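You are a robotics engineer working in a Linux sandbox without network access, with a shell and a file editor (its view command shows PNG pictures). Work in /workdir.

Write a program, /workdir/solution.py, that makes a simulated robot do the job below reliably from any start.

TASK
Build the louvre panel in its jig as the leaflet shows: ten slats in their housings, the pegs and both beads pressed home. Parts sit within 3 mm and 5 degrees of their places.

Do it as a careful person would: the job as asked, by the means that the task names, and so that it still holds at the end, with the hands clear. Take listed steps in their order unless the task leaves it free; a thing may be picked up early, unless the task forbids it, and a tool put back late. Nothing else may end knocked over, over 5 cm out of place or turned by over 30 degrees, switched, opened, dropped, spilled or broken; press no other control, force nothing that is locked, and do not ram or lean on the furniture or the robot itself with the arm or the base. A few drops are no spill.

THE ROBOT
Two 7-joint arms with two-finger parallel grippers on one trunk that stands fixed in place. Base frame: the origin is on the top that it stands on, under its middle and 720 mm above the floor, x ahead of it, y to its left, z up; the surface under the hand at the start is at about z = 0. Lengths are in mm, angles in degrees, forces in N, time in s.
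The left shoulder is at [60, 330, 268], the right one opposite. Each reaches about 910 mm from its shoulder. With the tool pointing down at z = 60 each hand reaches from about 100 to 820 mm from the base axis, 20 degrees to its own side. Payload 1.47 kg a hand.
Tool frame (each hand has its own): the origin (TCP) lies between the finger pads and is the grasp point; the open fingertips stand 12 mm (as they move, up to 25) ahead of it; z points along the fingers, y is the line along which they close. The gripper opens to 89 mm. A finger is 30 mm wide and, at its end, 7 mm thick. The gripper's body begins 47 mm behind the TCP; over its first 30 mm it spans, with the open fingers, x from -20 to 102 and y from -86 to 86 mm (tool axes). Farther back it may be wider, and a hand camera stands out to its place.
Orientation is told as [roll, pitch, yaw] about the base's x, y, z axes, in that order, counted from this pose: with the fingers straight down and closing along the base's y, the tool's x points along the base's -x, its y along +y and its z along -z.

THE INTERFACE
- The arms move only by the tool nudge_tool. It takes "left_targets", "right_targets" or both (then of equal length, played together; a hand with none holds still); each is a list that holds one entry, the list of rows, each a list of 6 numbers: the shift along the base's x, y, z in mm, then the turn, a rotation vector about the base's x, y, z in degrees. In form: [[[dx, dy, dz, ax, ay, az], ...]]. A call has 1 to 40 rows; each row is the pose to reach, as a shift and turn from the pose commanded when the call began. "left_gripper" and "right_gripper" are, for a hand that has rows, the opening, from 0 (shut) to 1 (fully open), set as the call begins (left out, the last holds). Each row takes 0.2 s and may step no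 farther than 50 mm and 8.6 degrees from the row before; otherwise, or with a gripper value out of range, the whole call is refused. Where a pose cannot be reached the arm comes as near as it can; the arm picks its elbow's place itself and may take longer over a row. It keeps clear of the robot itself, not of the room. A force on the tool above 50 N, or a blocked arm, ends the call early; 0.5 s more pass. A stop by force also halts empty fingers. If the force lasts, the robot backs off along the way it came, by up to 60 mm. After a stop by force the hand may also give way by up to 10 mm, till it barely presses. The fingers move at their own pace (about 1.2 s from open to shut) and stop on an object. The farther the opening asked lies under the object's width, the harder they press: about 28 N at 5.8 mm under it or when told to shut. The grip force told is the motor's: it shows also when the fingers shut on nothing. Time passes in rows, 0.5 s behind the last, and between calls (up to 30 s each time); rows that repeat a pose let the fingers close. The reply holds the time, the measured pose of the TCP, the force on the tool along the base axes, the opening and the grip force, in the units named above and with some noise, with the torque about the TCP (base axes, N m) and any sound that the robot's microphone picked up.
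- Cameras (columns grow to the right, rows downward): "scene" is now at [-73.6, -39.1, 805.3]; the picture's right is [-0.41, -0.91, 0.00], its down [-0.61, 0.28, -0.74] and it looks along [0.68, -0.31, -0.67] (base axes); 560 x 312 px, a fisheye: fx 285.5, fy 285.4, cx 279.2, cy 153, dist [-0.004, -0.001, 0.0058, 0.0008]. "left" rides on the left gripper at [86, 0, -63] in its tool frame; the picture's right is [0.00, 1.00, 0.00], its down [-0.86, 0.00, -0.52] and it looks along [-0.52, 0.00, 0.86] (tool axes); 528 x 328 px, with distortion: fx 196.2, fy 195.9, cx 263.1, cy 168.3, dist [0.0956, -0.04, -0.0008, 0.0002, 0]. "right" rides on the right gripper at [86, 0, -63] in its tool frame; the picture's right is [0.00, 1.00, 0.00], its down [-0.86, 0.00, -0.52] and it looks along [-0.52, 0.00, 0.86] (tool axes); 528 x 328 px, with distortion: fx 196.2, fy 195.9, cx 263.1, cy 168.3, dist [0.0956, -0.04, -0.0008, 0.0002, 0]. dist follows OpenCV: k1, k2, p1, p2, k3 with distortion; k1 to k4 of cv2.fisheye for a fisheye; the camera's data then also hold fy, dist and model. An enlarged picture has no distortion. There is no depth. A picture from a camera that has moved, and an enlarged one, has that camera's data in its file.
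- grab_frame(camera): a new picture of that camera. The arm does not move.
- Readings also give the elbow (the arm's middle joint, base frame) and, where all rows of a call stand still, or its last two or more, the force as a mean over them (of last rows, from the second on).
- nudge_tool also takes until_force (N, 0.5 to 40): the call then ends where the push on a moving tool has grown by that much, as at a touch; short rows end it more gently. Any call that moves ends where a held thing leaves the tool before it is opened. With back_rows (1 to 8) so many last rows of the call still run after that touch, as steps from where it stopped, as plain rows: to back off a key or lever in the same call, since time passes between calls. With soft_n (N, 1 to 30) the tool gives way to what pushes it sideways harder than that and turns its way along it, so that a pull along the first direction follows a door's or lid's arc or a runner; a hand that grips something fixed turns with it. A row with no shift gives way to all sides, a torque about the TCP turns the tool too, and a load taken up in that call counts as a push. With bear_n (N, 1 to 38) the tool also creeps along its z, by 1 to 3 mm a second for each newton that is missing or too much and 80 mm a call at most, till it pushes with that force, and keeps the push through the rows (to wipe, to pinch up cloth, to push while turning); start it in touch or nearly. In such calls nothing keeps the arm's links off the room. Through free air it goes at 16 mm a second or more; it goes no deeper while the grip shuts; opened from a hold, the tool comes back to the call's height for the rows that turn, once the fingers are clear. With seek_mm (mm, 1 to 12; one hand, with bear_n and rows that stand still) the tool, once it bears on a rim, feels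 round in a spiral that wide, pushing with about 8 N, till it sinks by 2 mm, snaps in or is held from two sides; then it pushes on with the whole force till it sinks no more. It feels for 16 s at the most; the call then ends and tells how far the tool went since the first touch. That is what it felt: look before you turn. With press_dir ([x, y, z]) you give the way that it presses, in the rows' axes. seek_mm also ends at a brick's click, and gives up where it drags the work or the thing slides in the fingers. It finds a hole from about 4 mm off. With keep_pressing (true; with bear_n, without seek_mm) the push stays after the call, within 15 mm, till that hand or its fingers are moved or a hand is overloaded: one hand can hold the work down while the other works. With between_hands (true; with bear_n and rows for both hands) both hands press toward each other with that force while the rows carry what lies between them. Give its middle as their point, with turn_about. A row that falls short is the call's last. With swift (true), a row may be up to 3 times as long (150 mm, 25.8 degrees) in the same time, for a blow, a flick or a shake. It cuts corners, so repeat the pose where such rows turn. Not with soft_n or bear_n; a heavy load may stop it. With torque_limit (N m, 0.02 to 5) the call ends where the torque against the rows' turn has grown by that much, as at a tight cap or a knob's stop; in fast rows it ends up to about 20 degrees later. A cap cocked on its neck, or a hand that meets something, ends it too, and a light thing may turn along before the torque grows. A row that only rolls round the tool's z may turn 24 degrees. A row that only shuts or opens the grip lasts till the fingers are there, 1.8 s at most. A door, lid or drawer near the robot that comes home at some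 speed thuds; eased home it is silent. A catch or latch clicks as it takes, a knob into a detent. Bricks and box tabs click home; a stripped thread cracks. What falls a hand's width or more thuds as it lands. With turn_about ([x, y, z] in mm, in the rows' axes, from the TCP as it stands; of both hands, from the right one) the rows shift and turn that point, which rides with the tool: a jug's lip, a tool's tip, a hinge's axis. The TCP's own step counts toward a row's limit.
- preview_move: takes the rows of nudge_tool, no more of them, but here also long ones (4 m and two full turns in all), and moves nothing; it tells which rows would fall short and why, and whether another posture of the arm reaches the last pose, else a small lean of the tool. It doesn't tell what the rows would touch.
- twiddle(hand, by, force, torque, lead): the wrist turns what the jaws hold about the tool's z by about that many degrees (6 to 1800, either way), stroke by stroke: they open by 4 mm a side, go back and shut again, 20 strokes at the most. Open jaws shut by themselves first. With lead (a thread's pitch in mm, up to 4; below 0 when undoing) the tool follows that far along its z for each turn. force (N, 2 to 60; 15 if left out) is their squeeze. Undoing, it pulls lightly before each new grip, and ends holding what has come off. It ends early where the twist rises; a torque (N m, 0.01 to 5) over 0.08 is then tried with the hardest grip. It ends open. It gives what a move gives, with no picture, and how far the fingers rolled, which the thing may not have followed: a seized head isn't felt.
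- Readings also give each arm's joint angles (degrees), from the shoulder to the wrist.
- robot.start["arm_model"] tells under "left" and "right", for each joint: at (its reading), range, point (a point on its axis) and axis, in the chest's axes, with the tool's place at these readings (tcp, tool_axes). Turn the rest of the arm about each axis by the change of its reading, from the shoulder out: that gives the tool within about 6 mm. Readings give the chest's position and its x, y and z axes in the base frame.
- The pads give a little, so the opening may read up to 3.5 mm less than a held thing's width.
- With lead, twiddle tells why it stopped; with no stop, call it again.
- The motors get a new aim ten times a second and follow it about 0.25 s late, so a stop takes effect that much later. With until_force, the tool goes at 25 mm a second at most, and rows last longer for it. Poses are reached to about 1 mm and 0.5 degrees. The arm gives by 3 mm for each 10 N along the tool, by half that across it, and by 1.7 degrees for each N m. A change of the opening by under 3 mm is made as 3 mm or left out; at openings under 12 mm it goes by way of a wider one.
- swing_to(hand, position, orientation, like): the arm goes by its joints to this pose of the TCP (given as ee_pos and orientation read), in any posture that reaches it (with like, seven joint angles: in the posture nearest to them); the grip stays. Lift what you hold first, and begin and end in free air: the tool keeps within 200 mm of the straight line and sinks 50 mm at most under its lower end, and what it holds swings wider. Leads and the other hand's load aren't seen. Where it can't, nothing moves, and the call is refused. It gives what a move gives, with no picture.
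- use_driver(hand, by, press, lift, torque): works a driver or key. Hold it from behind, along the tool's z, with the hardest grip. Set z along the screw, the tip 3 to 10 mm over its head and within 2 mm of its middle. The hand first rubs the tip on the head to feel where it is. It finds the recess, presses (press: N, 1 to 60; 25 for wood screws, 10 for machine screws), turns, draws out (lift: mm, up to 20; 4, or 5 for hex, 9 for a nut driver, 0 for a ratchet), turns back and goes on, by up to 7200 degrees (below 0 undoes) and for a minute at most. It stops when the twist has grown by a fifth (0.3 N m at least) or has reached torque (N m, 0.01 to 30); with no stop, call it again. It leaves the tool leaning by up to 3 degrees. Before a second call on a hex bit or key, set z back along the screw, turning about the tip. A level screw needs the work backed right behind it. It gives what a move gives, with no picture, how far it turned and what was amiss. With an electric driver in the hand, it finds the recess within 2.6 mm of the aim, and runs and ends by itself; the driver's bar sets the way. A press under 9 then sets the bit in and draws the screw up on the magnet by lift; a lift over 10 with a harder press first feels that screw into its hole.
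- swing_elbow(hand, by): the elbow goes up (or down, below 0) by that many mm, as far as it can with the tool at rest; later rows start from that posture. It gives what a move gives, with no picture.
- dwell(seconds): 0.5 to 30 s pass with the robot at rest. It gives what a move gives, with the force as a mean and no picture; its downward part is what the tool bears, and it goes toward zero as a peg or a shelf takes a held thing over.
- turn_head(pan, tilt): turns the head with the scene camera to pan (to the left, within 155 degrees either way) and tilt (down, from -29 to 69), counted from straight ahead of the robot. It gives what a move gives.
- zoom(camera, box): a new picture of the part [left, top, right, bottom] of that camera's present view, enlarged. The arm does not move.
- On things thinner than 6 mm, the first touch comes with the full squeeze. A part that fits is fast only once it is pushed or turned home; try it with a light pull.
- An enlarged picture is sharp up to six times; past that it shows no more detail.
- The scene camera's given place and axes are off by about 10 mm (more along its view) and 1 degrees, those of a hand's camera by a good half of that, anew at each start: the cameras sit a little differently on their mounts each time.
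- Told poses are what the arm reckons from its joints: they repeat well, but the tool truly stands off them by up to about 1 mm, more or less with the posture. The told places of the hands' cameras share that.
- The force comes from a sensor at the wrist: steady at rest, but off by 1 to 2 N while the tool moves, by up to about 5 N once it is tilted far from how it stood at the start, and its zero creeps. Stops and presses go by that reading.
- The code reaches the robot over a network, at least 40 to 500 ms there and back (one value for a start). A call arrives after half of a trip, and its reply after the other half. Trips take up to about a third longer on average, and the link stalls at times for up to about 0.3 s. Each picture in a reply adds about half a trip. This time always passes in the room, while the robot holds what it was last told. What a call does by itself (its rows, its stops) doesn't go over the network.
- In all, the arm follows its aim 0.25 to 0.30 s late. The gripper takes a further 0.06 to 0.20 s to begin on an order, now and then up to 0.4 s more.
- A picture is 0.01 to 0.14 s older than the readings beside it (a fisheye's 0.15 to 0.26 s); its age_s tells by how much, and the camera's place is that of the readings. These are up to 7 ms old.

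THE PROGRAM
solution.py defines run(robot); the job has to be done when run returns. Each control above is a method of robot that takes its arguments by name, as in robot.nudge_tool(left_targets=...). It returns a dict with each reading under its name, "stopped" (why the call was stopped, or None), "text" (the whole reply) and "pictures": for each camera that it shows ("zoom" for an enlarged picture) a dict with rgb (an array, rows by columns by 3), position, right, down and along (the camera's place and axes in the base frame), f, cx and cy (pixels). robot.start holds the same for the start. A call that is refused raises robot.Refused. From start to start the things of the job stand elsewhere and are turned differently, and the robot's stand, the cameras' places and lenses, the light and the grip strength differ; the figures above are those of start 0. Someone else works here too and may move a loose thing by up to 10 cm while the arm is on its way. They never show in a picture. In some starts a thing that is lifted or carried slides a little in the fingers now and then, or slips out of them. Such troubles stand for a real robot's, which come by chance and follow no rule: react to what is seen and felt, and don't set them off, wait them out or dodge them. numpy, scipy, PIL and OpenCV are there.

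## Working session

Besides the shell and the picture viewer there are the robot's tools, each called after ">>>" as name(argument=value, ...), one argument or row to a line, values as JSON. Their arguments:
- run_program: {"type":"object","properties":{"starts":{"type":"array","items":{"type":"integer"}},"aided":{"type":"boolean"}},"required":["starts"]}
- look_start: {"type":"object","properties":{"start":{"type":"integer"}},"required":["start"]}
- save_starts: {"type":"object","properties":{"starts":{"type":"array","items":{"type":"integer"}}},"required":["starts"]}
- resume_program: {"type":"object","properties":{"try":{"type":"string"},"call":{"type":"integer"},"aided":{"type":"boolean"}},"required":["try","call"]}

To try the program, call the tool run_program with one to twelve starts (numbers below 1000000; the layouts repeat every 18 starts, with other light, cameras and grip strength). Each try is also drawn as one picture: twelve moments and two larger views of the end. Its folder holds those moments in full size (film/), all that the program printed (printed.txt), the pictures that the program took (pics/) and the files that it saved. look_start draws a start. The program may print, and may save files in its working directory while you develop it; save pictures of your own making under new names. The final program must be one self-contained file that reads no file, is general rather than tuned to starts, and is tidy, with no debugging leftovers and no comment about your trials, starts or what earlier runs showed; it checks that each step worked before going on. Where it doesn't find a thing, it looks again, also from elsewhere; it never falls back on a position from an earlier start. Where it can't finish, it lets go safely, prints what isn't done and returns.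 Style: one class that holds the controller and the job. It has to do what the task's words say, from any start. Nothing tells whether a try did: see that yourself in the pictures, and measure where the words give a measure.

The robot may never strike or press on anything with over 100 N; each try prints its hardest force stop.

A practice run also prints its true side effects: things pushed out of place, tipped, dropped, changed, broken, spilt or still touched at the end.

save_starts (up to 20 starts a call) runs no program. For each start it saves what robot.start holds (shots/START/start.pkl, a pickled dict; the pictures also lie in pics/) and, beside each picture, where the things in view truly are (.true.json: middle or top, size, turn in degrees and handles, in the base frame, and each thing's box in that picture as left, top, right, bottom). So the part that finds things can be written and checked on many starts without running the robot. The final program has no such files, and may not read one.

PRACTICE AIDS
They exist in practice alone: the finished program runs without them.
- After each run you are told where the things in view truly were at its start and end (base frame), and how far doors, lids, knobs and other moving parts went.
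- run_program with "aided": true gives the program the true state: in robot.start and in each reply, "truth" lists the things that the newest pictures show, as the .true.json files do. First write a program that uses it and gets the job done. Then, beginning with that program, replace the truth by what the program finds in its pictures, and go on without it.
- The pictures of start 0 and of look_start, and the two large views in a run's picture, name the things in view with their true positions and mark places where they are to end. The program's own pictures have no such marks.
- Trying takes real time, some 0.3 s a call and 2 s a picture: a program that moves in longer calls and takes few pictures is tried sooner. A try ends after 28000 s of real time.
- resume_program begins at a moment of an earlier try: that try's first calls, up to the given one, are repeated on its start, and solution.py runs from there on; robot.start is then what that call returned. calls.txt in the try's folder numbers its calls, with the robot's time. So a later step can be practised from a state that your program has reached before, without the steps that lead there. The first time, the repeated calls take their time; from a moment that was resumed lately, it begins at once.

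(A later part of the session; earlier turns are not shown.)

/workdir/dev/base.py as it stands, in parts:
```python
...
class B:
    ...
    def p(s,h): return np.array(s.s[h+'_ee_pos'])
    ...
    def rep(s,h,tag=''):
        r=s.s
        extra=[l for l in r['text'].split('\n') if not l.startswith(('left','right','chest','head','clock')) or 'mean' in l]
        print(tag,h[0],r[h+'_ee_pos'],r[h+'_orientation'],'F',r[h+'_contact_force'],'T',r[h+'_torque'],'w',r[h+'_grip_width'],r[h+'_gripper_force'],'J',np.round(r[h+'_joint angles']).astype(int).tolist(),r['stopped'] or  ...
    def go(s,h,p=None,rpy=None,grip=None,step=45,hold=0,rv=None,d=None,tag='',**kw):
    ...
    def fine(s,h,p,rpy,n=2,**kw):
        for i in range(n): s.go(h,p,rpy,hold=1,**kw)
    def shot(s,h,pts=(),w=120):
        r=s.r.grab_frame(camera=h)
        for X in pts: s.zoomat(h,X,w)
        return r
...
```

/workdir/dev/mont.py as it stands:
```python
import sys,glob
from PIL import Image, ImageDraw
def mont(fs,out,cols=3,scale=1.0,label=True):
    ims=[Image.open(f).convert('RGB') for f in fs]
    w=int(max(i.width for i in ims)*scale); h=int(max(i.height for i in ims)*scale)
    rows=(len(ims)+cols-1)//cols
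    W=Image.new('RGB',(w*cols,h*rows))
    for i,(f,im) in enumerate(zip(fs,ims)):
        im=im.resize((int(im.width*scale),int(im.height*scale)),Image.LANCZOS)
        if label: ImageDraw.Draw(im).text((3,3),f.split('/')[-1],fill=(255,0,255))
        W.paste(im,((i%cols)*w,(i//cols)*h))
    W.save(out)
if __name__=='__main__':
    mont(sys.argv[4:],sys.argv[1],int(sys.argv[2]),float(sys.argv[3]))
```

```bash
cd /workdir; sed -i "s/if not l.startswith(('left','right','chest','head','clock')) or 'mean' in l\]/if not l.startswith(('left','right','chest','head','clock','stopped'))]/; s/r\['stopped'\] or ''/(r['stopped'] or '')[:70]/" dev/base.py; cat dev/base.py > solution.py; cat >> solution.py <<'EOF'
def run(robot):
    b=B(robot); h='right'
    def tr(r,*n): print([(t['name'],t['centre'],t['yaw'],t['tilt']) for t in r['truth'] if any(k in t['name'] for k in n)])
    b.go(h,[442,-576,120],[0,0,199],grip=60)
    b.fine(h,[442,-576,54],[0,0,199],1)
    b.go(h,grip=0,tag='grip')
    b.go(h,d=[0,0,50],hold=3,step=10,tag='lift')
    b.go(h,[497,-297,104],[0,0,180])
    b.fine(h,[497,-297,76],[0,0,180],1)
    b.go(h,d=[0,0,-26],step=2,until_force=6,tag='down')
    b.go(h,grip=50,tag='open')
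    b.go(h,d=[0,0,60],hold=1)
    for k,(x,y) in enumerate([(415,-297),(415,43),(579,-297),(579,43)]):
        P=[637,-459-36*k]
        b.go(h,P+[120],[0,0,180],grip=26)
        b.fine(h,P+[74.5],[0,0,180],1)
        b.go(h,grip=0,tag='grip')
        b.go(h,d=[0,0,45],hold=1,step=5,tag='lift')
        if k==0: b.shot(h,[b.p(h)+[0,0,-35]],90)
        b.go(h,[x,y,120],[0,0,180])
        b.fine(h,[x,y,108],[0,0,180],1)
        if k==0: b.shot(h,[b.p(h)+[0,0,-45]],90)
        b.go(h,d=[0,0,-34],step=2,until_force=5,tag='down')
        if b.p(h)[2]>100:
            b.go(h,hold=3,bear_n=10,seek_mm=3,tag='seek')
        for i in range(6):
            b.go(h,d=[0,0,-2],step=2,hold=1,tag='push')
            if b.s[h+'_contact_force'][2]>25: break
        b.go(h,grip=26,tag='open')
        b.go(h,d=[0,0,30],hold=1)
        b.go(h,[x,y,90],[0,0,180],grip=0,hold=3)
        b.go(h,d=[0,0,-10],step=1,until_force=3,tag='touch')
        b.go(h,hold=8,bear_n=30,tag='press')
        b.go(h,d=[0,0,50],hold=1)
    b.go(h,[520,-127,200],[0,-20,180],grip=88.8,hold=3)
    tr(b.shot(h),'peg','rail','stile')
EOF
```

```text
(no output)
```

>>> resume_program(
  try="008_start1",
  call=57,
  aided=true,
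)

```text
start 1: the program ran to its end; ended at 239 s after 92 calls; force stops 0; side effects: none; picture: runs/009_start1/film.png
truly, at the start (base frame, mm): closing stile middle [660.0, -127.0, 32.0], turned 90.0 degrees; louvre rail middle [442.0, -576.0, 32.0], turned 109.0 degrees; louvre rail middle [467.0, -480.0, 32.0], turned 90.0 degrees; louvre slat middle [607.0, 118.0, 33.0], turned 90.0 degrees; louvre slat middle [607.0, 165.0, 33.0], turned 90.0 degrees; louvre slat middle [607.0, 212.0, 33.0], turned 90.0 degrees; louvre slat middle [607.0, 259.0, 33.0], turned 90.0 degrees; louvre slat middle [607.0, 306.0, 33.0], turned 90.0 degrees; louvre slat middle [437.0, 118.0, 33.0], turned 90.0 degrees; louvre slat middle [437.0, 165.0, 33.0], turned 90.0 degrees; louvre slat middle [437.0, 212.0, 33.0], turned 90.0 degrees; louvre slat middle [437.0, 259.0, 33.0], turned 90.0 degrees; louvre slat middle [437.0, 306.0, 33.0], turned 90.0 degrees; cover bead middle [522.0, -417.0, 26.0], turned -180.0 degrees; oak peg middle [637.0, -567.0, 39.0], turned 90.0 degrees; oak peg middle [637.0, -531.0, 39.0], turned 90.0 degrees
truly, at the end (base frame, mm): closing stile middle [579.0, -126.0, 32.0], turned 90.0 degrees; louvre rail middle [547.0, -340.0, 52.0], turned 158.0 degrees; louvre rail middle [498.0, 44.0, 32.0], turned 90.0 degrees; louvre slat middle [607.0, 118.0, 33.0], turned 90.0 degrees; louvre slat middle [607.0, 165.0, 33.0], turned 90.0 degrees; louvre slat middle [607.0, 212.0, 33.0], turned 90.0 degrees; louvre slat middle [607.0, 259.0, 33.0], turned 90.0 degrees; louvre slat middle [607.0, 306.0, 33.0], turned 90.0 degrees; louvre slat middle [437.0, 118.0, 33.0], turned 90.0 degrees; louvre slat middle [437.0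, 165.0, 33.0], turned 90.0 degrees; louvre slat middle [437.0, 212.0, 33.0], turned 90.0 degrees; louvre slat middle [437.0, 259.0, 33.0], turned 90.0 degrees; louvre slat middle [437.0, 306.0, 33.0], turned 90.0 degrees; cover bead middle [522.0, -417.0, 26.0], turned -180.0 degrees; oak peg middle [579.0, 44.0, 48.0], turned 90.0 degrees; oak peg middle [627.0, -328.0, 21.0], turned -30.0 degrees
0.08, -0.07, 0.0] w 12.9 27.8 J [46, 40, -15, 80, 11, 62, 30]  
 r [578.2, 43.5, 107.4] [-0.1, -0.1, 179.9] F [0.0, -0.4, 0.2] T [0.05, 0.0, 0.0] w 12.9 27.5 J [46, 41, -15, 80, 11, 60, 30]  
down r [578.6, 43.8, 93.9] [-0.1, -0.1, 179.9] F [-0.1, -0.1, 0.3] T [0.06, -0.08, 0.0] w 12.9 27.9 J [46, 42, -14, 81, 11, 59, 30] stopped in row 10 (right hand): the force on the tool changed by as mu 
push r [578.7, 43.8, 93.9] [-0.1, -0.1, 179.9] F [-1.8, -1.1, 3.3] T [-0.02, -0.02, 0.0] w 12.9 28.7 J [46, 42, -14, 81, 11, 59, 30]  
push r [579.0, 43.9, 93.7] [-0.1, -0.1, 179.9] F [-2.4, -1.8, 5.8] T [-0.03, 0.05, 0.0] w 12.9 27.8 J [46, 42, -14, 80, 11, 59, 30]  
push r [579.2, 44.0, 93.5] [-0.2, -0.1, 180.0] F [-2.4, -0.9, 6.7] T [-0.02, 0.03, 0.0] w 12.9 28.4 J [46, 42, -14, 81, 11, 59, 29]  
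push r [579.1, 43.9, 90.4] [-0.2, 0.1, 179.9] F [-0.3, -0.6, 4.6] T [0.05, -0.02, 0.0] w 12.9 28.1 J [46, 42, -14, 81, 11, 58, 29]  
push r [579.2, 44.0, 88.1] [-0.1, -0.1, 179.9] F [-1.9, -1.4, 4.9] T [-0.03, 0.05, 0.0] w 12.9 28.2 J [46, 42, -14, 81, 11, 58, 30]  
push r [579.1, 43.9, 87.6] [-0.2, 0.1, 179.9] F [-1.8, -1.3, 7.0] T [-0.01, 0.0, 0.0] w 12.9 28.1 J [46, 42, -14, 81, 11, 58, 29]  
open r [579.0, 43.9, 87.6] [-0.2, 0.1, 179.9] F [-0.5, -0.2, 0.2] T [0.02, -0.07, 0.0] w 25.5 0.0 J [46, 42, -14, 81, 11, 58, 30]  
 r [578.7, 43.6, 113.0] [0.0, -0.2, 180.0] F [0.1, -0.2, -0.3] T [0.02, 0.01, -0.01] w 25.5 0.1 J [46, 40, -14, 80, 11, 61, 30]  
 r [580.2, 42.8, 94.4] [-0.3, 0.1, 179.9] F [-0.8, -0.9, 8.4] T [-0.02, 0.0, -0.01] w 0.0 22.5 J [46, 42, -14, 81, 11, 58, 30]  
touch r [579.7, 42.6, 94.4] [0.0, -0.1, 179.9] F [-0.1, -1.3, 1.5] T [0.04, -0.07, -0.01] w 0.0 22.1 J [46, 42, -14, 81, 11, 59, 30] stopped in row 3 (right hand): the force on the tool changed by as muc 
press r [581.6, 44.7, 92.9] [-0.6, 0.3, 180.0] F [-9.2, -6.9, 29.2] T [-0.16, 0.27, 0.01] w 0.0 22.1 J [46, 42, -14, 81, 11, 58, 29]  
 r [578.9, 43.1, 122.7] [-0.2, 0.0, 180.0] F [-0.6, 0.0, 0.1] T [0.0, -0.09, 0.0] w 0.0 22.7 J [46, 40, -14, 79, 10, 62, 30] stopped in row 3 (right hand): the held thing left the tool; the comma 
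 r [519.6, -126.6, 199.8] [-0.1, -19.8, 179.8] F [-0.2, -0.6, 0.0] T [0.07, -0.03, -0.03] w 88.4 0.0 J [33, 24, -15, 90, 12, 87, 15]  
[('closing stile', [579.0, -126.0, 32.0], 90.0, 0), ('louvre rail', [547.0, -340.0, 52.0], 158.0, 2), ('louvre rail', [498.0, 44.0, 32.0], 90.0, 1), ('oak peg', [579.0, 44.0, 48.0], 90.0, 1), ('oak peg', [627.0, -328.0, 21.0], -30.0, 85)]
```

```bash
cd /workdir; ls runs; cat runs/009*/printed.txt | cut -c1-330 | grep -v '^ r'
```

```text
002_start1
003_start0
004_start0
005_start0
006_start1
007_start1
008_start1
009_start1
grip r [441.7, -575.9, 53.8] [-0.2, 0.2, -161.0] F [-0.2, -0.6, 0.6] T [-0.01, 0.05, 0.01] w 39.6 27.2 J [6, 18, -38, 131, 19, 36, -66]  
lift r [442.0, -576.6, 104.1] [-0.2, 0.3, -161.0] F [-0.1, 0.1, -1.2] T [-0.02, -0.02, 0.0] w 39.6 27.1 J [9, 10, -42, 130, 10, 43, -60]  
down r [497.2, -297.6, 53.8] [-0.1, 0.0, 179.7] F [-0.6, -0.1, 0.7] T [-0.02, -0.05, 0.02] w 39.6 27.6 J [32, 13, -28, 135, 11, 34, -4] stopped in row 13 (right hand): the force on the tool changed by as mu 
open r [497.2, -297.6, 53.7] [-0.1, 0.0, 179.7] F [-0.2, 0.0, 0.1] T [0.0, -0.04, -0.01] w 50.0 0.0 J [32, 13, -28, 135, 11, 34, -4]  
grip r [636.0, -458.9, 74.6] [0.3, -0.2, -179.7] F [0.0, -0.3, 0.7] T [0.04, -0.04, 0.0] w 12.9 28.6 J [10, 36, -27, 97, 20, 52, -25]  
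lift r [636.3, -458.3, 119.4] [0.4, -0.2, -179.7] F [-0.1, -0.4, 0.0] T [0.06, 0.0, 0.0] w 12.9 27.8 J [12, 33, -30, 95, 18, 57, -24]  
down r [415.8, -297.6, 103.6] [-0.1, -0.2, 179.9] F [-0.2, -0.1, -0.1] T [0.01, -0.03, 0.0] w 12.9 27.9 J [31, -10, -26, 150, -7, 40, 11] stopped in row 4 (right hand): the force on the tool changed by as muc 
seek r [414.1, -296.6, 86.5] [-0.1, 0.3, 179.8] F [-0.8, -0.5, 0.9] T [0.03, -0.02, 0.0] w 12.9 27.7 J [31, -8, -26, 151, -6, 36, 10] stopped in row 4 (right hand): it sank and bears again, or is held fro ['the right tool went since the first touch: [-2.5, 0.8, -7.2]']
push r [414.4, -296.6, 86.5] [-0.1, 0.2, 179.8] F [-2.6, -0.6, 5.3] T [0.0, 0.07, 0.01] w 12.9 27.8 J [31, -8, -26, 151, -6, 36, 10]  
push r [415.2, -296.5, 86.2] [-0.1, 0.2, 179.8] F [-4.0, -0.9, 9.7] T [0.0, 0.09, 0.01] w 12.9 27.3 J [31, -8, -26, 151, -6, 36, 10]  
push r [415.7, -296.3, 86.0] [0.0, 0.4, 179.8] F [-5.0, -1.4, 13.6] T [-0.03, 0.07, 0.0] w 12.9 27.6 J [31, -8, -26, 151, -6, 36, 10]  
push r [416.1, -296.1, 85.4] [0.0, 0.4, 179.8] F [-5.7, -1.6, 15.1] T [-0.02, 0.05, 0.01] w 12.9 28.0 J [31, -8, -26, 151, -6, 35, 10]  
push r [416.3, -296.7, 83.8] [-0.1, 0.6, 179.8] F [-4.1, -0.6, 15.4] T [-0.03, 0.03, 0.01] w 12.9 28.1 J [31, -7, -26, 151, -6, 35, 10]  
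push r [416.7, -296.3, 81.2] [0.0, 0.6, 179.8] F [-3.7, -1.5, 14.6] T [-0.1, 0.05, 0.02] w 12.9 27.7 J [31, -7, -26, 151, -5, 34, 10]  
open r [416.3, -296.4, 81.2] [0.0, 0.6, 179.8] F [-0.1, -0.1, 0.3] T [0.02, -0.01, 0.0] w 26.3 0.1 J [31, -7, -26, 152, -6, 34, 10]  
touch r [415.1, -297.0, 90.5] [-0.1, 0.0, 179.8] F [-0.6, -0.1, 0.2] T [0.02, -0.04, 0.01] w 12.9 28.1 J [31, -8, -26, 151, -6, 37, 10] stopped in row 3 (right hand): the force on the tool changed by as muc 
press r [419.3, -296.5, 73.5] [-0.1, 0.2, 179.8] F [-8.4, -2.0, 31.2] T [-0.06, 0.33, 0.01] w 12.9 28.5 J [31, -4, -26, 151, -4, 33, 8]  
grip r [637.2, -494.7, 74.6] [-0.2, -0.1, -179.5] F [-0.5, -0.2, 0.2] T [0.03, -0.08, 0.0] w 12.9 27.8 J [6, 38, -27, 94, 20, 53, -29]  
lift r [637.1, -495.1, 119.6] [-0.2, 0.0, -179.5] F [-0.1, -0.4, -0.2] T [0.05, -0.01, 0.0] w 12.9 28.2 J [8, 35, -30, 92, 20, 59, -28]  
down r [415.3, 43.1, 75.4] [0.2, 0.1, -180.0] F [-0.1, -0.2, 2.9] T [-0.01, 0.05, -0.01] w 0.0 20.2 J [55, 21, -9, 117, 4, 42, 43]  
push r [415.4, 43.2, 75.3] [0.2, 0.0, -180.0] F [-2.2, -2.2, 6.5] T [-0.07, 0.07, -0.02] w 0.0 20.6 J [55, 21, -9, 117, 4, 42, 43]  
push r [415.4, 43.4, 75.3] [0.2, 0.0, 180.0] F [-3.7, -3.9, 10.7] T [-0.07, 0.1, -0.04] w 0.0 20.5 J [55, 21, -9, 117, 4, 42, 43]  
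push r [415.6, 44.2, 74.7] [0.1, 0.1, -179.9] F [-4.6, -3.4, 13.7] T [-0.06, 0.07, -0.05] w 0.0 20.3 J [57, 21, -11, 117, 6, 42, 43]  
push r [415.6, 44.6, 74.5] [0.1, 0.1, -180.0] F [-5.0, -3.6, 15.0] T [-0.1, 0.1, -0.09] w 0.0 20.4 J [57, 21, -11, 117, 6, 42, 43]  
push r [415.8, 45.7, 73.0] [0.0, 0.2, -180.0] F [-4.1, -1.8, 15.6] T [-0.04, 0.08, -0.1] w 0.0 20.5 J [57, 21, -11, 117, 6, 42, 43]  
push r [415.8, 45.7, 73.0] [-0.1, 0.2, -180.0] F [-6.0, -3.1, 19.7] T [-0.11, 0.1, -0.1] w 0.0 20.2 J [57, 21, -11, 117, 6, 42, 43]  
open r [415.2, 45.7, 74.5] [0.1, 0.0, -179.9] F [-1.1, 0.6, 2.6] T [0.02, -0.03, -0.02] w 25.5 0.1 J [57, 21, -11, 117, 6, 42, 43]  
touch r [414.7, 43.6, 80.4] [0.2, 0.0, -180.0] F [-0.2, -0.2, 0.0] T [0.02, -0.03, 0.0] w 0.0 22.5 J [57, 20, -11, 117, 5, 43, 43]  
press r [415.0, 44.5, 72.9] [0.2, 0.0, 179.9] F [-11.0, -10.0, 29.9] T [-0.34, 0.22, -0.09] w 0.0 22.5 J [56, 21, -10, 117, 5, 42, 43]  
grip r [636.9, -531.4, 75.5] [0.0, 0.0, -179.9] F [0.0, 0.3, 0.3] T [0.09, -0.05, 0.0] w 12.9 28.3 J [1, 40, -25, 91, 20, 54, -31]  
lift r [637.1, -531.3, 120.2] [0.0, 0.0, -180.0] F [-0.3, -0.4, 0.0] T [0.05, -0.05, 0.0] w 12.9 28.2 J [1, 36, -26, 89, 18, 60, -30]  
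down r [579.1, -295.3, 97.0] [-0.8, -0.1, -179.8] F [-0.3, -0.9, 0.9] T [0.09, -0.06, -0.01] w 12.9 27.7 J [26, 21, -24, 115, 12, 47, -5] stopped in row 8 (right hand): the force on the tool changed by as muc 
push r [579.3, -295.3, 96.8] [-0.8, 0.1, -179.9] F [-0.6, -0.7, 3.5] T [0.05, -0.1, -0.01] w 12.9 27.7 J [26, 21, -24, 115, 12, 46, -5]  
push r [579.6, -295.3, 96.7] [-0.8, 0.1, -179.9] F [-1.8, -0.9, 6.8] T [0.04, -0.08, -0.01] w 12.9 27.9 J [26, 21, -24, 115, 12, 46, -5]  
push r [580.0, -295.4, 96.8] [-0.9, 0.2, -179.9] F [-3.3, -1.0, 10.4] T [0.04, -0.03, -0.01] w 12.9 27.5 J [26, 21, -24, 115, 13, 46, -5]  
push r [580.8, -295.1, 96.5] [-0.9, 0.3, -179.9] F [-3.2, -1.2, 13.2] T [0.02, -0.03, -0.01] w 12.9 27.8 J [26, 21, -24, 115, 13, 46, -5]  
push r [581.4, -295.3, 96.4] [-0.9, 0.4, -179.8] F [-2.2, -0.6, 14.0] T [0.09, -0.07, 0.0] w 12.9 27.9 J [26, 21, -24, 115, 13, 46, -6]  
push r [581.4, -295.0, 95.1] [-1.0, 0.5, -179.8] F [-3.0, -0.5, 15.6] T [0.07, -0.05, 0.0] w 12.9 27.7 J [26, 21, -24, 115, 13, 46, -6]  
open r [581.2, -295.0, 94.6] [-0.9, 0.4, -179.8] F [-0.3, -0.4, 0.1] T [0.04, -0.04, 0.0] w 25.5 0.1 J [26, 21, -24, 115, 13, 46, -6]  
touch r [579.7, -297.2, 92.4] [0.1, -0.2, 179.7] F [0.1, -0.2, 0.8] T [0.0, -0.04, 0.0] w 12.9 27.9 J [26, 21, -24, 115, 12, 46, -4] stopped in row 3 (right hand): the force on the tool changed by as muc 
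press r [582.3, -297.5, 92.1] [0.2, -0.4, 179.5] F [-10.8, 0.2, 30.4] T [-0.15, 0.63, -0.11] w 12.9 27.9 J [26, 22, -23, 114, 12, 47, -4]  
grip r [636.7, -566.6, 74.9] [0.2, 0.1, -179.8] F [-0.5, -0.4, 0.1] T [0.05, -0.07, 0.0] w 12.9 27.9 J [-3, 42, -25, 87, 20, 55, -34]  
lift r [637.0, -566.1, 120.2] [0.2, 0.2, -179.8] F [-0.4, -0.3, -0.4] T [0.04, -0.05, -0.01] w 12.9 28.0 J [-3, 38, -26, 85, 18, 61, -33]  
down r [578.6, 43.8, 93.9] [-0.1, -0.1, 179.9] F [-0.1, -0.1, 0.3] T [0.06, -0.08, 0.0] w 12.9 27.9 J [46, 42, -14, 81, 11, 59, 30] stopped in row 10 (right hand): the force on the tool changed by as mu 
push r [578.7, 43.8, 93.9] [-0.1, -0.1, 179.9] F [-1.8, -1.1, 3.3] T [-0.02, -0.02, 0.0] w 12.9 28.7 J [46, 42, -14, 81, 11, 59, 30]  
push r [579.0, 43.9, 93.7] [-0.1, -0.1, 179.9] F [-2.4, -1.8, 5.8] T [-0.03, 0.05, 0.0] w 12.9 27.8 J [46, 42, -14, 80, 11, 59, 30]  
push r [579.2, 44.0, 93.5] [-0.2, -0.1, 180.0] F [-2.4, -0.9, 6.7] T [-0.02, 0.03, 0.0] w 12.9 28.4 J [46, 42, -14, 81, 11, 59, 29]  
push r [579.1, 43.9, 90.4] [-0.2, 0.1, 179.9] F [-0.3, -0.6, 4.6] T [0.05, -0.02, 0.0] w 12.9 28.1 J [46, 42, -14, 81, 11, 58, 29]  
push r [579.2, 44.0, 88.1] [-0.1, -0.1, 179.9] F [-1.9, -1.4, 4.9] T [-0.03, 0.05, 0.0] w 12.9 28.2 J [46, 42, -14, 81, 11, 58, 30]  
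push r [579.1, 43.9, 87.6] [-0.2, 0.1, 179.9] F [-1.8, -1.3, 7.0] T [-0.01, 0.0, 0.0] w 12.9 28.1 J [46, 42, -14, 81, 11, 58, 29]  
open r [579.0, 43.9, 87.6] [-0.2, 0.1, 179.9] F [-0.5, -0.2, 0.2] T [0.02, -0.07, 0.0] w 25.5 0.0 J [46, 42, -14, 81, 11, 58, 30]  
touch r [579.7, 42.6, 94.4] [0.0, -0.1, 179.9] F [-0.1, -1.3, 1.5] T [0.04, -0.07, -0.01] w 0.0 22.1 J [46, 42, -14, 81, 11, 59, 30] stopped in row 3 (right hand): the force on the tool changed by as muc 
press r [581.6, 44.7, 92.9] [-0.6, 0.3, 180.0] F [-9.2, -6.9, 29.2] T [-0.16, 0.27, 0.01] w 0.0 22.1 J [46, 42, -14, 81, 11, 58, 29]  
[('closing stile', [579.0, -126.0, 32.0], 90.0, 0), ('louvre rail', [547.0, -340.0, 52.0], 158.0, 2), ('louvre rail', [498.0, 44.0, 32.0], 90.0, 1), ('oak peg', [579.0, 44.0, 48.0], 90.0, 1), ('oak peg', [627.0, -328.0, 21.0], -30.0, 85)]
```

```bash
cd /workdir; sed -n '9,16p;26,40p' runs/009*/printed.txt | cut -c1-260; ls runs/009_start1/pics; python3 dev/mont.py pics/a.png 3 1 $(ls runs/009_start1/pics/*.png | tail -n 5) runs/009_start1/film/11*
```

```text
 r [497.0, -297.5, 113.6] [-0.1, 0.1, 179.7] F [-0.1, -0.1, 0.0] T [0.01, -0.01, 0.0] w 50.0 0.1 J [34, 4, -30, 133, 3, 43, 2]  
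 r [637.9, -459.2, 120.5] [-0.2, -0.2, 179.9] F [0.1, -0.1, 0.2] T [0.02, 0.01, 0.0] w 25.9 0.1 J [11, 33, -29, 94, 18, 58, -24]  
 r [636.0, -458.9, 73.8] [0.3, -0.2, -179.7] F [0.0, 0.0, 0.1] T [0.0, -0.01, 0.0] w 25.9 0.0 J [10, 36, -27, 97, 20, 52, -25]  
grip r [636.0, -458.9, 74.6] [0.3, -0.2, -179.7] F [0.0, -0.3, 0.7] T [0.04, -0.04, 0.0] w 12.9 28.6 J [10, 36, -27, 97, 20, 52, -25]  
lift r [636.3, -458.3, 119.4] [0.4, -0.2, -179.7] F [-0.1, -0.4, 0.0] T [0.06, 0.0, 0.0] w 12.9 27.8 J [12, 33, -30, 95, 18, 57, -24]  
 r [414.0, -296.9, 120.0] [-0.1, 0.4, -179.9] F [0.0, -0.2, -0.2] T [0.03, 0.01, 0.0] w 12.9 28.1 J [31, -14, -26, 150, -9, 43, 12]  
 r [415.8, -297.9, 107.8] [-0.1, -0.2, 179.9] F [-0.2, -0.2, -0.1] T [0.02, -0.02, 0.0] w 12.9 28.2 J [31, -11, -26, 150, -7, 41, 11]  
down r [415.8, -297.6, 103.6] [-0.1, -0.2, 179.9] F [-0.2, -0.1, -0.1] T [0.01, -0.03, 0.0] w 12.9 27.9 J [31, -10, -26, 150, -7, 40, 11] stopped in row 4 (right hand): the force on the tool changed by as muc 
 r [415.1, -297.0, 90.5] [0.0, -0.1, 179.8] F [-1.2, 0.1, 0.4] T [0.01, -0.02, 0.01] w 12.9 28.1 J [31, -8, -26, 151, -6, 37, 10]  
touch r [415.1, -297.0, 90.5] [-0.1, 0.0, 179.8] F [-0.6, -0.1, 0.2] T [0.02, -0.04, 0.01] w 12.9 28.1 J [31, -8, -26, 151, -6, 37, 10] stopped in row 3 (right hand): the force on the tool changed by as muc 
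press r [419.3, -296.5, 73.5] [-0.1, 0.2, 179.8] F [-8.4, -2.0, 31.2] T [-0.06, 0.33, 0.01] w 12.9 28.5 J [31, -4, -26, 151, -4, 33, 8]  
 r [415.0, -296.5, 110.0] [0.3, -0.1, 179.8] F [-0.4, -0.1, -3.0] T [-0.13, 0.0, 0.0] w 12.9 27.7 J [30, -11, -25, 150, -8, 41, 11]  
 r [637.1, -495.3, 119.7] [-0.3, -0.2, 179.9] F [-0.2, -0.3, -0.2] T [0.03, -0.03, -0.01] w 26.3 0.0 J [7, 35, -28, 92, 19, 59, -27]  
 r [637.2, -494.7, 74.5] [-0.2, -0.1, -179.5] F [-0.4, -0.3, -0.1] T [0.05, -0.07, 0.0] w 26.3 0.0 J [6, 38, -27, 94, 20, 53, -29]  
grip r [637.2, -494.7, 74.6] [-0.2, -0.1, -179.5] F [-0.5, -0.2, 0.2] T [0.03, -0.08, 0.0] w 12.9 27.8 J [6, 38, -27, 94, 20, 53, -29]  
lift r [637.1, -495.1, 119.6] [-0.2, 0.0, -179.5] F [-0.1, -0.4, -0.2] T [0.05, -0.01, 0.0] w 12.9 28.2 J [8, 35, -30, 92, 20, 59, -28]  
 r [521.8, -216.5, 119.4] [0.3, 0.1, 180.0] F [-0.5, -0.3, -0.4] T [0.03, -0.06, -0.01] w 0.0 20.5 J [38, 10, -24, 125, 5, 46, 10] stopped in row 7 (right hand): the held thing left the tool; the comma 
 r [414.7, 43.4, 108.3] [0.3, 0.1, -179.9] F [-0.2, -0.4, 0.0] T [0.07, -0.02, 0.0] w 0.0 20.1 J [56, 17, -10, 116, 4, 47, 44]  
down r [415.3, 43.1, 75.4] [0.2, 0.1, -180.0] F [-0.1, -0.2, 2.9] T [-0.01, 0.05, -0.01] w 0.0 20.2 J [55, 21, -9, 117, 4, 42, 43]  
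push r [415.4, 43.2, 75.3] [0.2, 0.0, -180.0] F [-2.2, -2.2, 6.5] T [-0.07, 0.07, -0.02] w 0.0 20.6 J [55, 21, -9, 117, 4, 42, 43]  
push r [415.4, 43.4, 75.3] [0.2, 0.0, 180.0] F [-3.7, -3.9, 10.7] T [-0.07, 0.1, -0.04] w 0.0 20.5 J [55, 21, -9, 117, 4, 42, 43]  
push r [415.6, 44.2, 74.7] [0.1, 0.1, -179.9] F [-4.6, -3.4, 13.7] T [-0.06, 0.07, -0.05] w 0.0 20.3 J [57, 21, -11, 117, 6, 42, 43]  
push r [415.6, 44.6, 74.5] [0.1, 0.1, -180.0] F [-5.0, -3.6, 15.0] T [-0.1, 0.1, -0.09] w 0.0 20.4 J [57, 21, -11, 117, 6, 42, 43]  
072_right.json
072_right.png
090_right.json
090_right.png
091_zoom.json
091_zoom.png
095_right.json
095_right.png
096_zoom.json
096_zoom.png
181_right.json
181_right.png
```

View /workdir/pics/a.png

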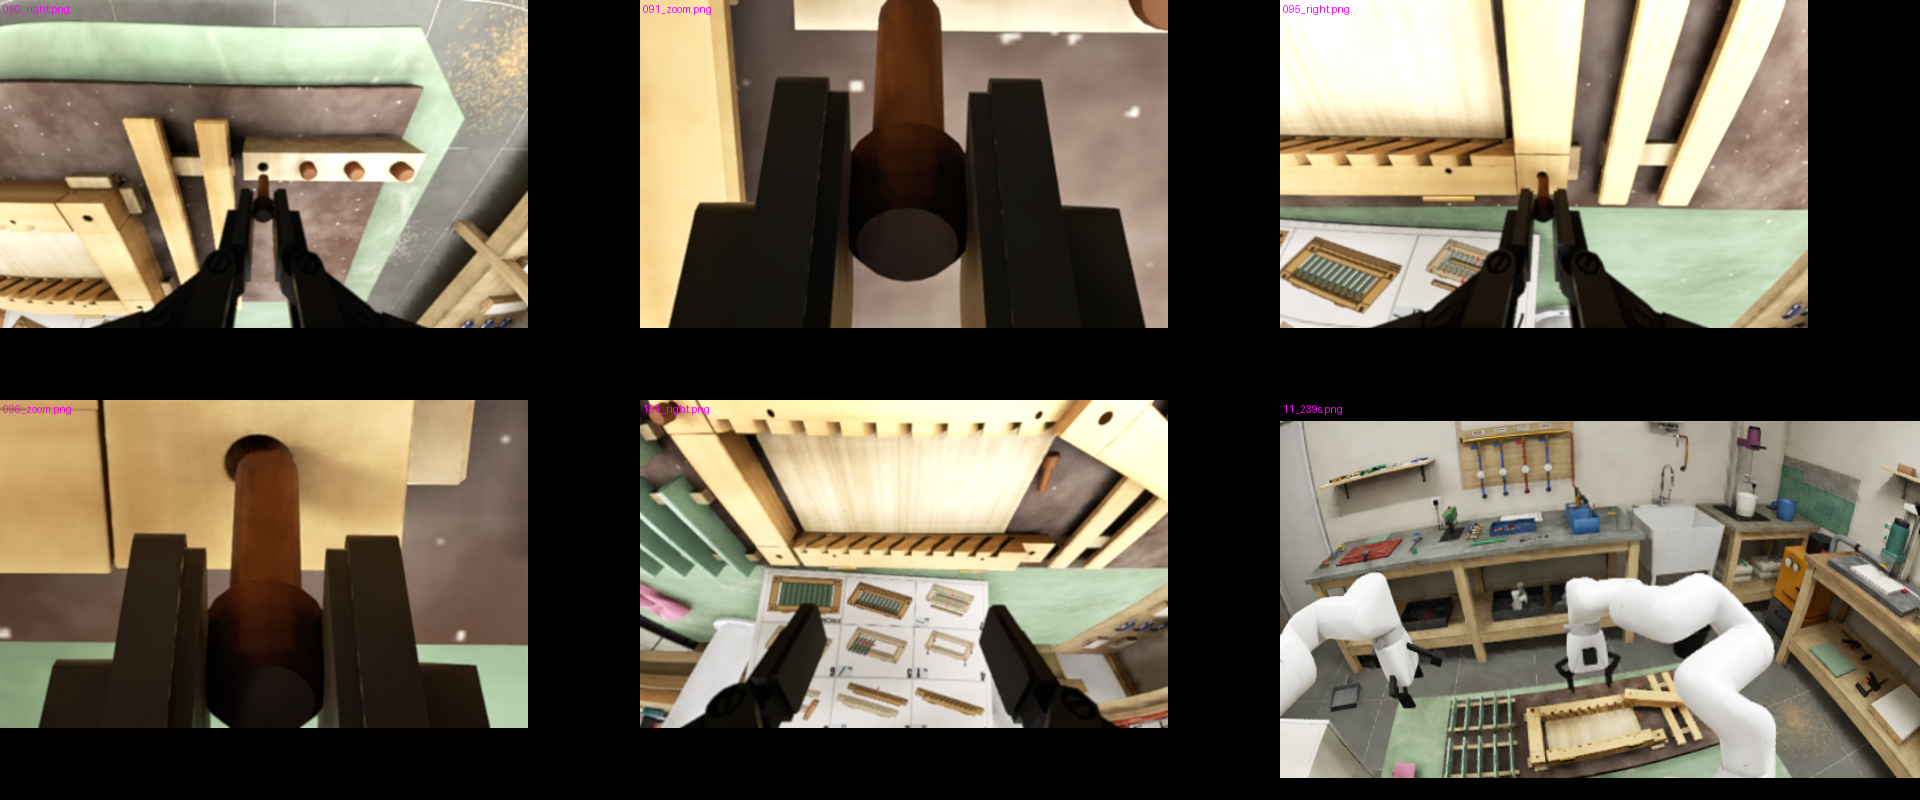

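```bash
cd /workdir; cat dev/base.py > solution.py; cat >> solution.py <<'EOF'
def run(robot):
    b=B(robot); h='right'
    b.go(h,[500,-127,250],[0,0,-90])
    b.go(h,[520,-127,120],[0,0,-179.9],hold=1)
    def st(d,hold=0):
        r=robot.nudge_tool(right_targets=[[list(map(float,d))]*(1+hold)]); return np.r_[r['right_ee_pos'],r['right_orientation'],r['right_joint angles']]
    def show(tag,steps):
        print(tag); c=np.zeros(6); p0=st([0]*6)
        for d in steps:
            c+=d; p=st(d); e=p-p0; e[5]=(e[5]+180)%360-180; print(c,e[:6]-c,e[6:])
    for ax,s in ((0,.25),(1,.25),(2,.25),(4,.1)):
        d=np.zeros(6); d[ax]=s
        show('axis %d'%ax,[d]*8+[-d]*8)
    d=np.zeros(6); d[2]=-4
    show('down',[d]*8+[-d*8,d*8,-d*8,d*8,d*0,d*0])
EOF
```

```text
(no output)
```

>>> run_program(
  starts=[1],
)

```text
start 1: the program ran to its end; ended at 78 s after 85 calls; force stops 0; side effects: none; picture: runs/010_start1/film.png
truly, at the start (base frame, mm): closing stile middle [660.0, -127.0, 32.0], turned 90.0 degrees; louvre rail middle [442.0, -576.0, 32.0], turned 109.0 degrees; louvre rail middle [467.0, -480.0, 32.0], turned 90.0 degrees; louvre slat middle [607.0, 118.0, 33.0], turned 90.0 degrees; louvre slat middle [607.0, 165.0, 33.0], turned 90.0 degrees; louvre slat middle [607.0, 212.0, 33.0], turned 90.0 degrees; louvre slat middle [607.0, 259.0, 33.0], turned 90.0 degrees; louvre slat middle [607.0, 306.0, 33.0], turned 90.0 degrees; louvre slat middle [437.0, 118.0, 33.0], turned 90.0 degrees; louvre slat middle [437.0, 165.0, 33.0], turned 90.0 degrees; louvre slat middle [437.0, 212.0, 33.0], turned 90.0 degrees; louvre slat middle [437.0, 259.0, 33.0], turned 90.0 degrees; louvre slat middle [437.0, 306.0, 33.0],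 turned 90.0 degrees; cover bead middle [522.0, -417.0, 26.0], turned -180.0 degrees; oak peg middle [637.0, -567.0, 39.0], turned 90.0 degrees; oak peg middle [637.0, -531.0, 39.0], turned 90.0 degrees
truly, at the end (base frame, mm): closing stile middle [660.0, -127.0, 32.0], turned 90.0 degrees; louvre rail middle [442.0, -576.0, 32.0], turned 109.0 degrees; louvre rail middle [467.0, -480.0, 32.0], turned 90.0 degrees; louvre slat middle [607.0, 118.0, 33.0], turned 90.0 degrees; louvre slat middle [607.0, 165.0, 33.0], turned 90.0 degrees; louvre slat middle [607.0, 212.0, 33.0], turned 90.0 degrees; louvre slat middle [607.0, 259.0, 33.0], turned 90.0 degrees; louvre slat middle [607.0, 306.0, 33.0], turned 90.0 degrees; louvre slat middle [437.0, 118.0, 33.0], turned 90.0 degrees; louvre slat middle [437.0, 165.0, 33.0], turned 90.0 degrees; louvre slat middle [437.0, 212.0, 33.0], turned 90.0 degrees; louvre slat middle [437.0, 259.0, 33.0], turned 90.0 degrees; louvre slat middle [437.0, 306.0, 33.0], turned 90.0 degrees; cover bead middle [522.0, -417.0, 26.0], turned -180.0 degrees; oak peg middle [637.0, -567.0, 39.0], turned 90.0 degrees; oak peg middle [637.0, -531.0, 39.0], turned 90.0 degrees
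0.5 0. ] [ 0.   0.   0.  -0.1 -1.   0. ] [-0.3  0.2  0.2 -0.5  0.4  0.6 -0.4]
[0.  0.  0.  0.  0.6 0. ] [ 0.   0.  -0.1 -0.1 -1.1  0. ] [-0.3  0.2  0.2 -0.5  0.4  0.6 -0.4]
[0.  0.  0.  0.  0.7 0. ] [ 0.2  0.   0.  -0.2 -1.7  0.1] [-0.7  0.5  0.3 -1.   0.8  1.3 -0.8]
[0.  0.  0.  0.  0.8 0. ] [ 0.1  0.  -0.1 -0.2 -1.8  0.1] [-0.6  0.5  0.3 -1.   0.9  1.3 -0.8]
[0.  0.  0.  0.  0.7 0. ] [ 0.1  0.  -0.1 -0.2 -1.7  0.1] [-0.6  0.5  0.3 -1.   0.9  1.3 -0.8]
[0.  0.  0.  0.  0.6 0. ] [ 0.1  0.  -0.1 -0.2 -1.6  0. ] [-0.6  0.5  0.3 -1.   0.9  1.3 -0.8]
[0.  0.  0.  0.  0.5 0. ] [-0.1  0.2 -0.4 -0.1 -1.   0. ] [-0.4  0.3  0.2 -0.5  0.5  0.6 -0.4]
[0.  0.  0.  0.  0.4 0. ] [ 0.3 -0.1 -0.1 -0.1 -0.9  0.1] [-0.4  0.3  0.2 -0.5  0.4  0.6 -0.4]
[0.  0.  0.  0.  0.3 0. ] [ 0.2 -0.1 -0.2 -0.1 -0.8  0. ] [-0.4  0.3  0.2 -0.5  0.4  0.6 -0.4]
[0.  0.  0.  0.  0.2 0. ] [ 0.2 -0.1 -0.2 -0.1 -0.7  0.1] [-0.4  0.3  0.2 -0.5  0.4  0.6 -0.4]
[0.  0.  0.  0.  0.1 0. ] [ 0.2 -0.1 -0.2 -0.1 -0.6  0. ] [-0.4  0.3  0.2 -0.5  0.4  0.6 -0.4]
[0. 0. 0. 0. 0. 0.] [ 0.2 -0.1 -0.2 -0.1 -0.5  0. ] [-0.4  0.3  0.2 -0.5  0.4  0.6 -0.4]
down
[ 0.  0. -4.  0.  0.  0.] [ 0.3 -0.1 -0.2  0.   0.   0. ] [-0.2  0.5  0.2  0.1  0.4 -0.6 -0.3]
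[ 0.  0. -8.  0.  0.  0.] [ 0.1 -0.1 -0.3  0.   0.   0. ] [-0.3  0.9  0.4  0.3  0.7 -1.1 -0.5]
[  0.   0. -12.   0.   0.   0.] [ 0.4  0.1  0.4  0.   0.  -0.1] [-0.5  1.3  0.5  0.5  1.  -1.6 -0.7]
[  0.   0. -16.   0.   0.   0.] [ 0.3  0.1  0.   0.   0.  -0.1] [-0.6  1.8  0.8  0.6  1.3 -2.2 -0.9]
[  0.   0. -20.   0.   0.   0.] [ 0.3  0.1 -0.4  0.   0.  -0.1] [-0.8  2.2  1.   0.8  1.7 -2.8 -1.1]
[  0.   0. -24.   0.   0.   0.] [ 0.4  0.3  0.4  0.   0.  -0.1] [-1.   2.6  1.1  0.9  1.9 -3.3 -1.3]
[  0.   0. -28.   0.   0.   0.] [ 0.4  0.1 -0.1  0.   0.  -0.1] [-1.1  3.1  1.4  1.1  2.3 -3.9 -1.6]
[  0.   0. -32.   0.   0.   0.] [ 0.7  0.   0.3  0.   0.  -0.1] [-1.3  3.5  1.6  1.2  2.6 -4.3 -1.8]
[0. 0. 0. 0. 0. 0.] [-0.3 -0.5  0.3 -0.4  0.5  0. ] [-0.5 -0.6  0.6  0.8 -0.2 -1.   0.1]
[  0.   0. -32.   0.   0.   0.] [ 0.5 -0.6  0.5 -0.3  0.4 -0.1] [-1.8  3.   2.1  1.8  2.4 -5.2 -1.7]
[0. 0. 0. 0. 0. 0.] [-0.1 -0.2  0.1 -0.3  0.4 -0.1] [-1.  -0.6  1.2  0.6 -0.5 -0.8  0.3]
[  0.   0. -32.   0.   0.   0.] [-0.2 -0.6 -0.2 -0.2  0.3  0. ] [-2.3  3.   2.7  1.8  2.  -5.1 -1.4]
[  0.   0. -32.   0.   0.   0.] [-0.3 -0.6 -0.1 -0.3  0.4  0. ] [-2.3  2.9  2.7  1.9  2.  -5.2 -1.5]
[  0.   0. -32.   0.   0.   0.] [-0.2 -0.6 -0.1 -0.3  0.4  0. ] [-2.3  2.9  2.7  1.9  2.  -5.2 -1.5]
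```

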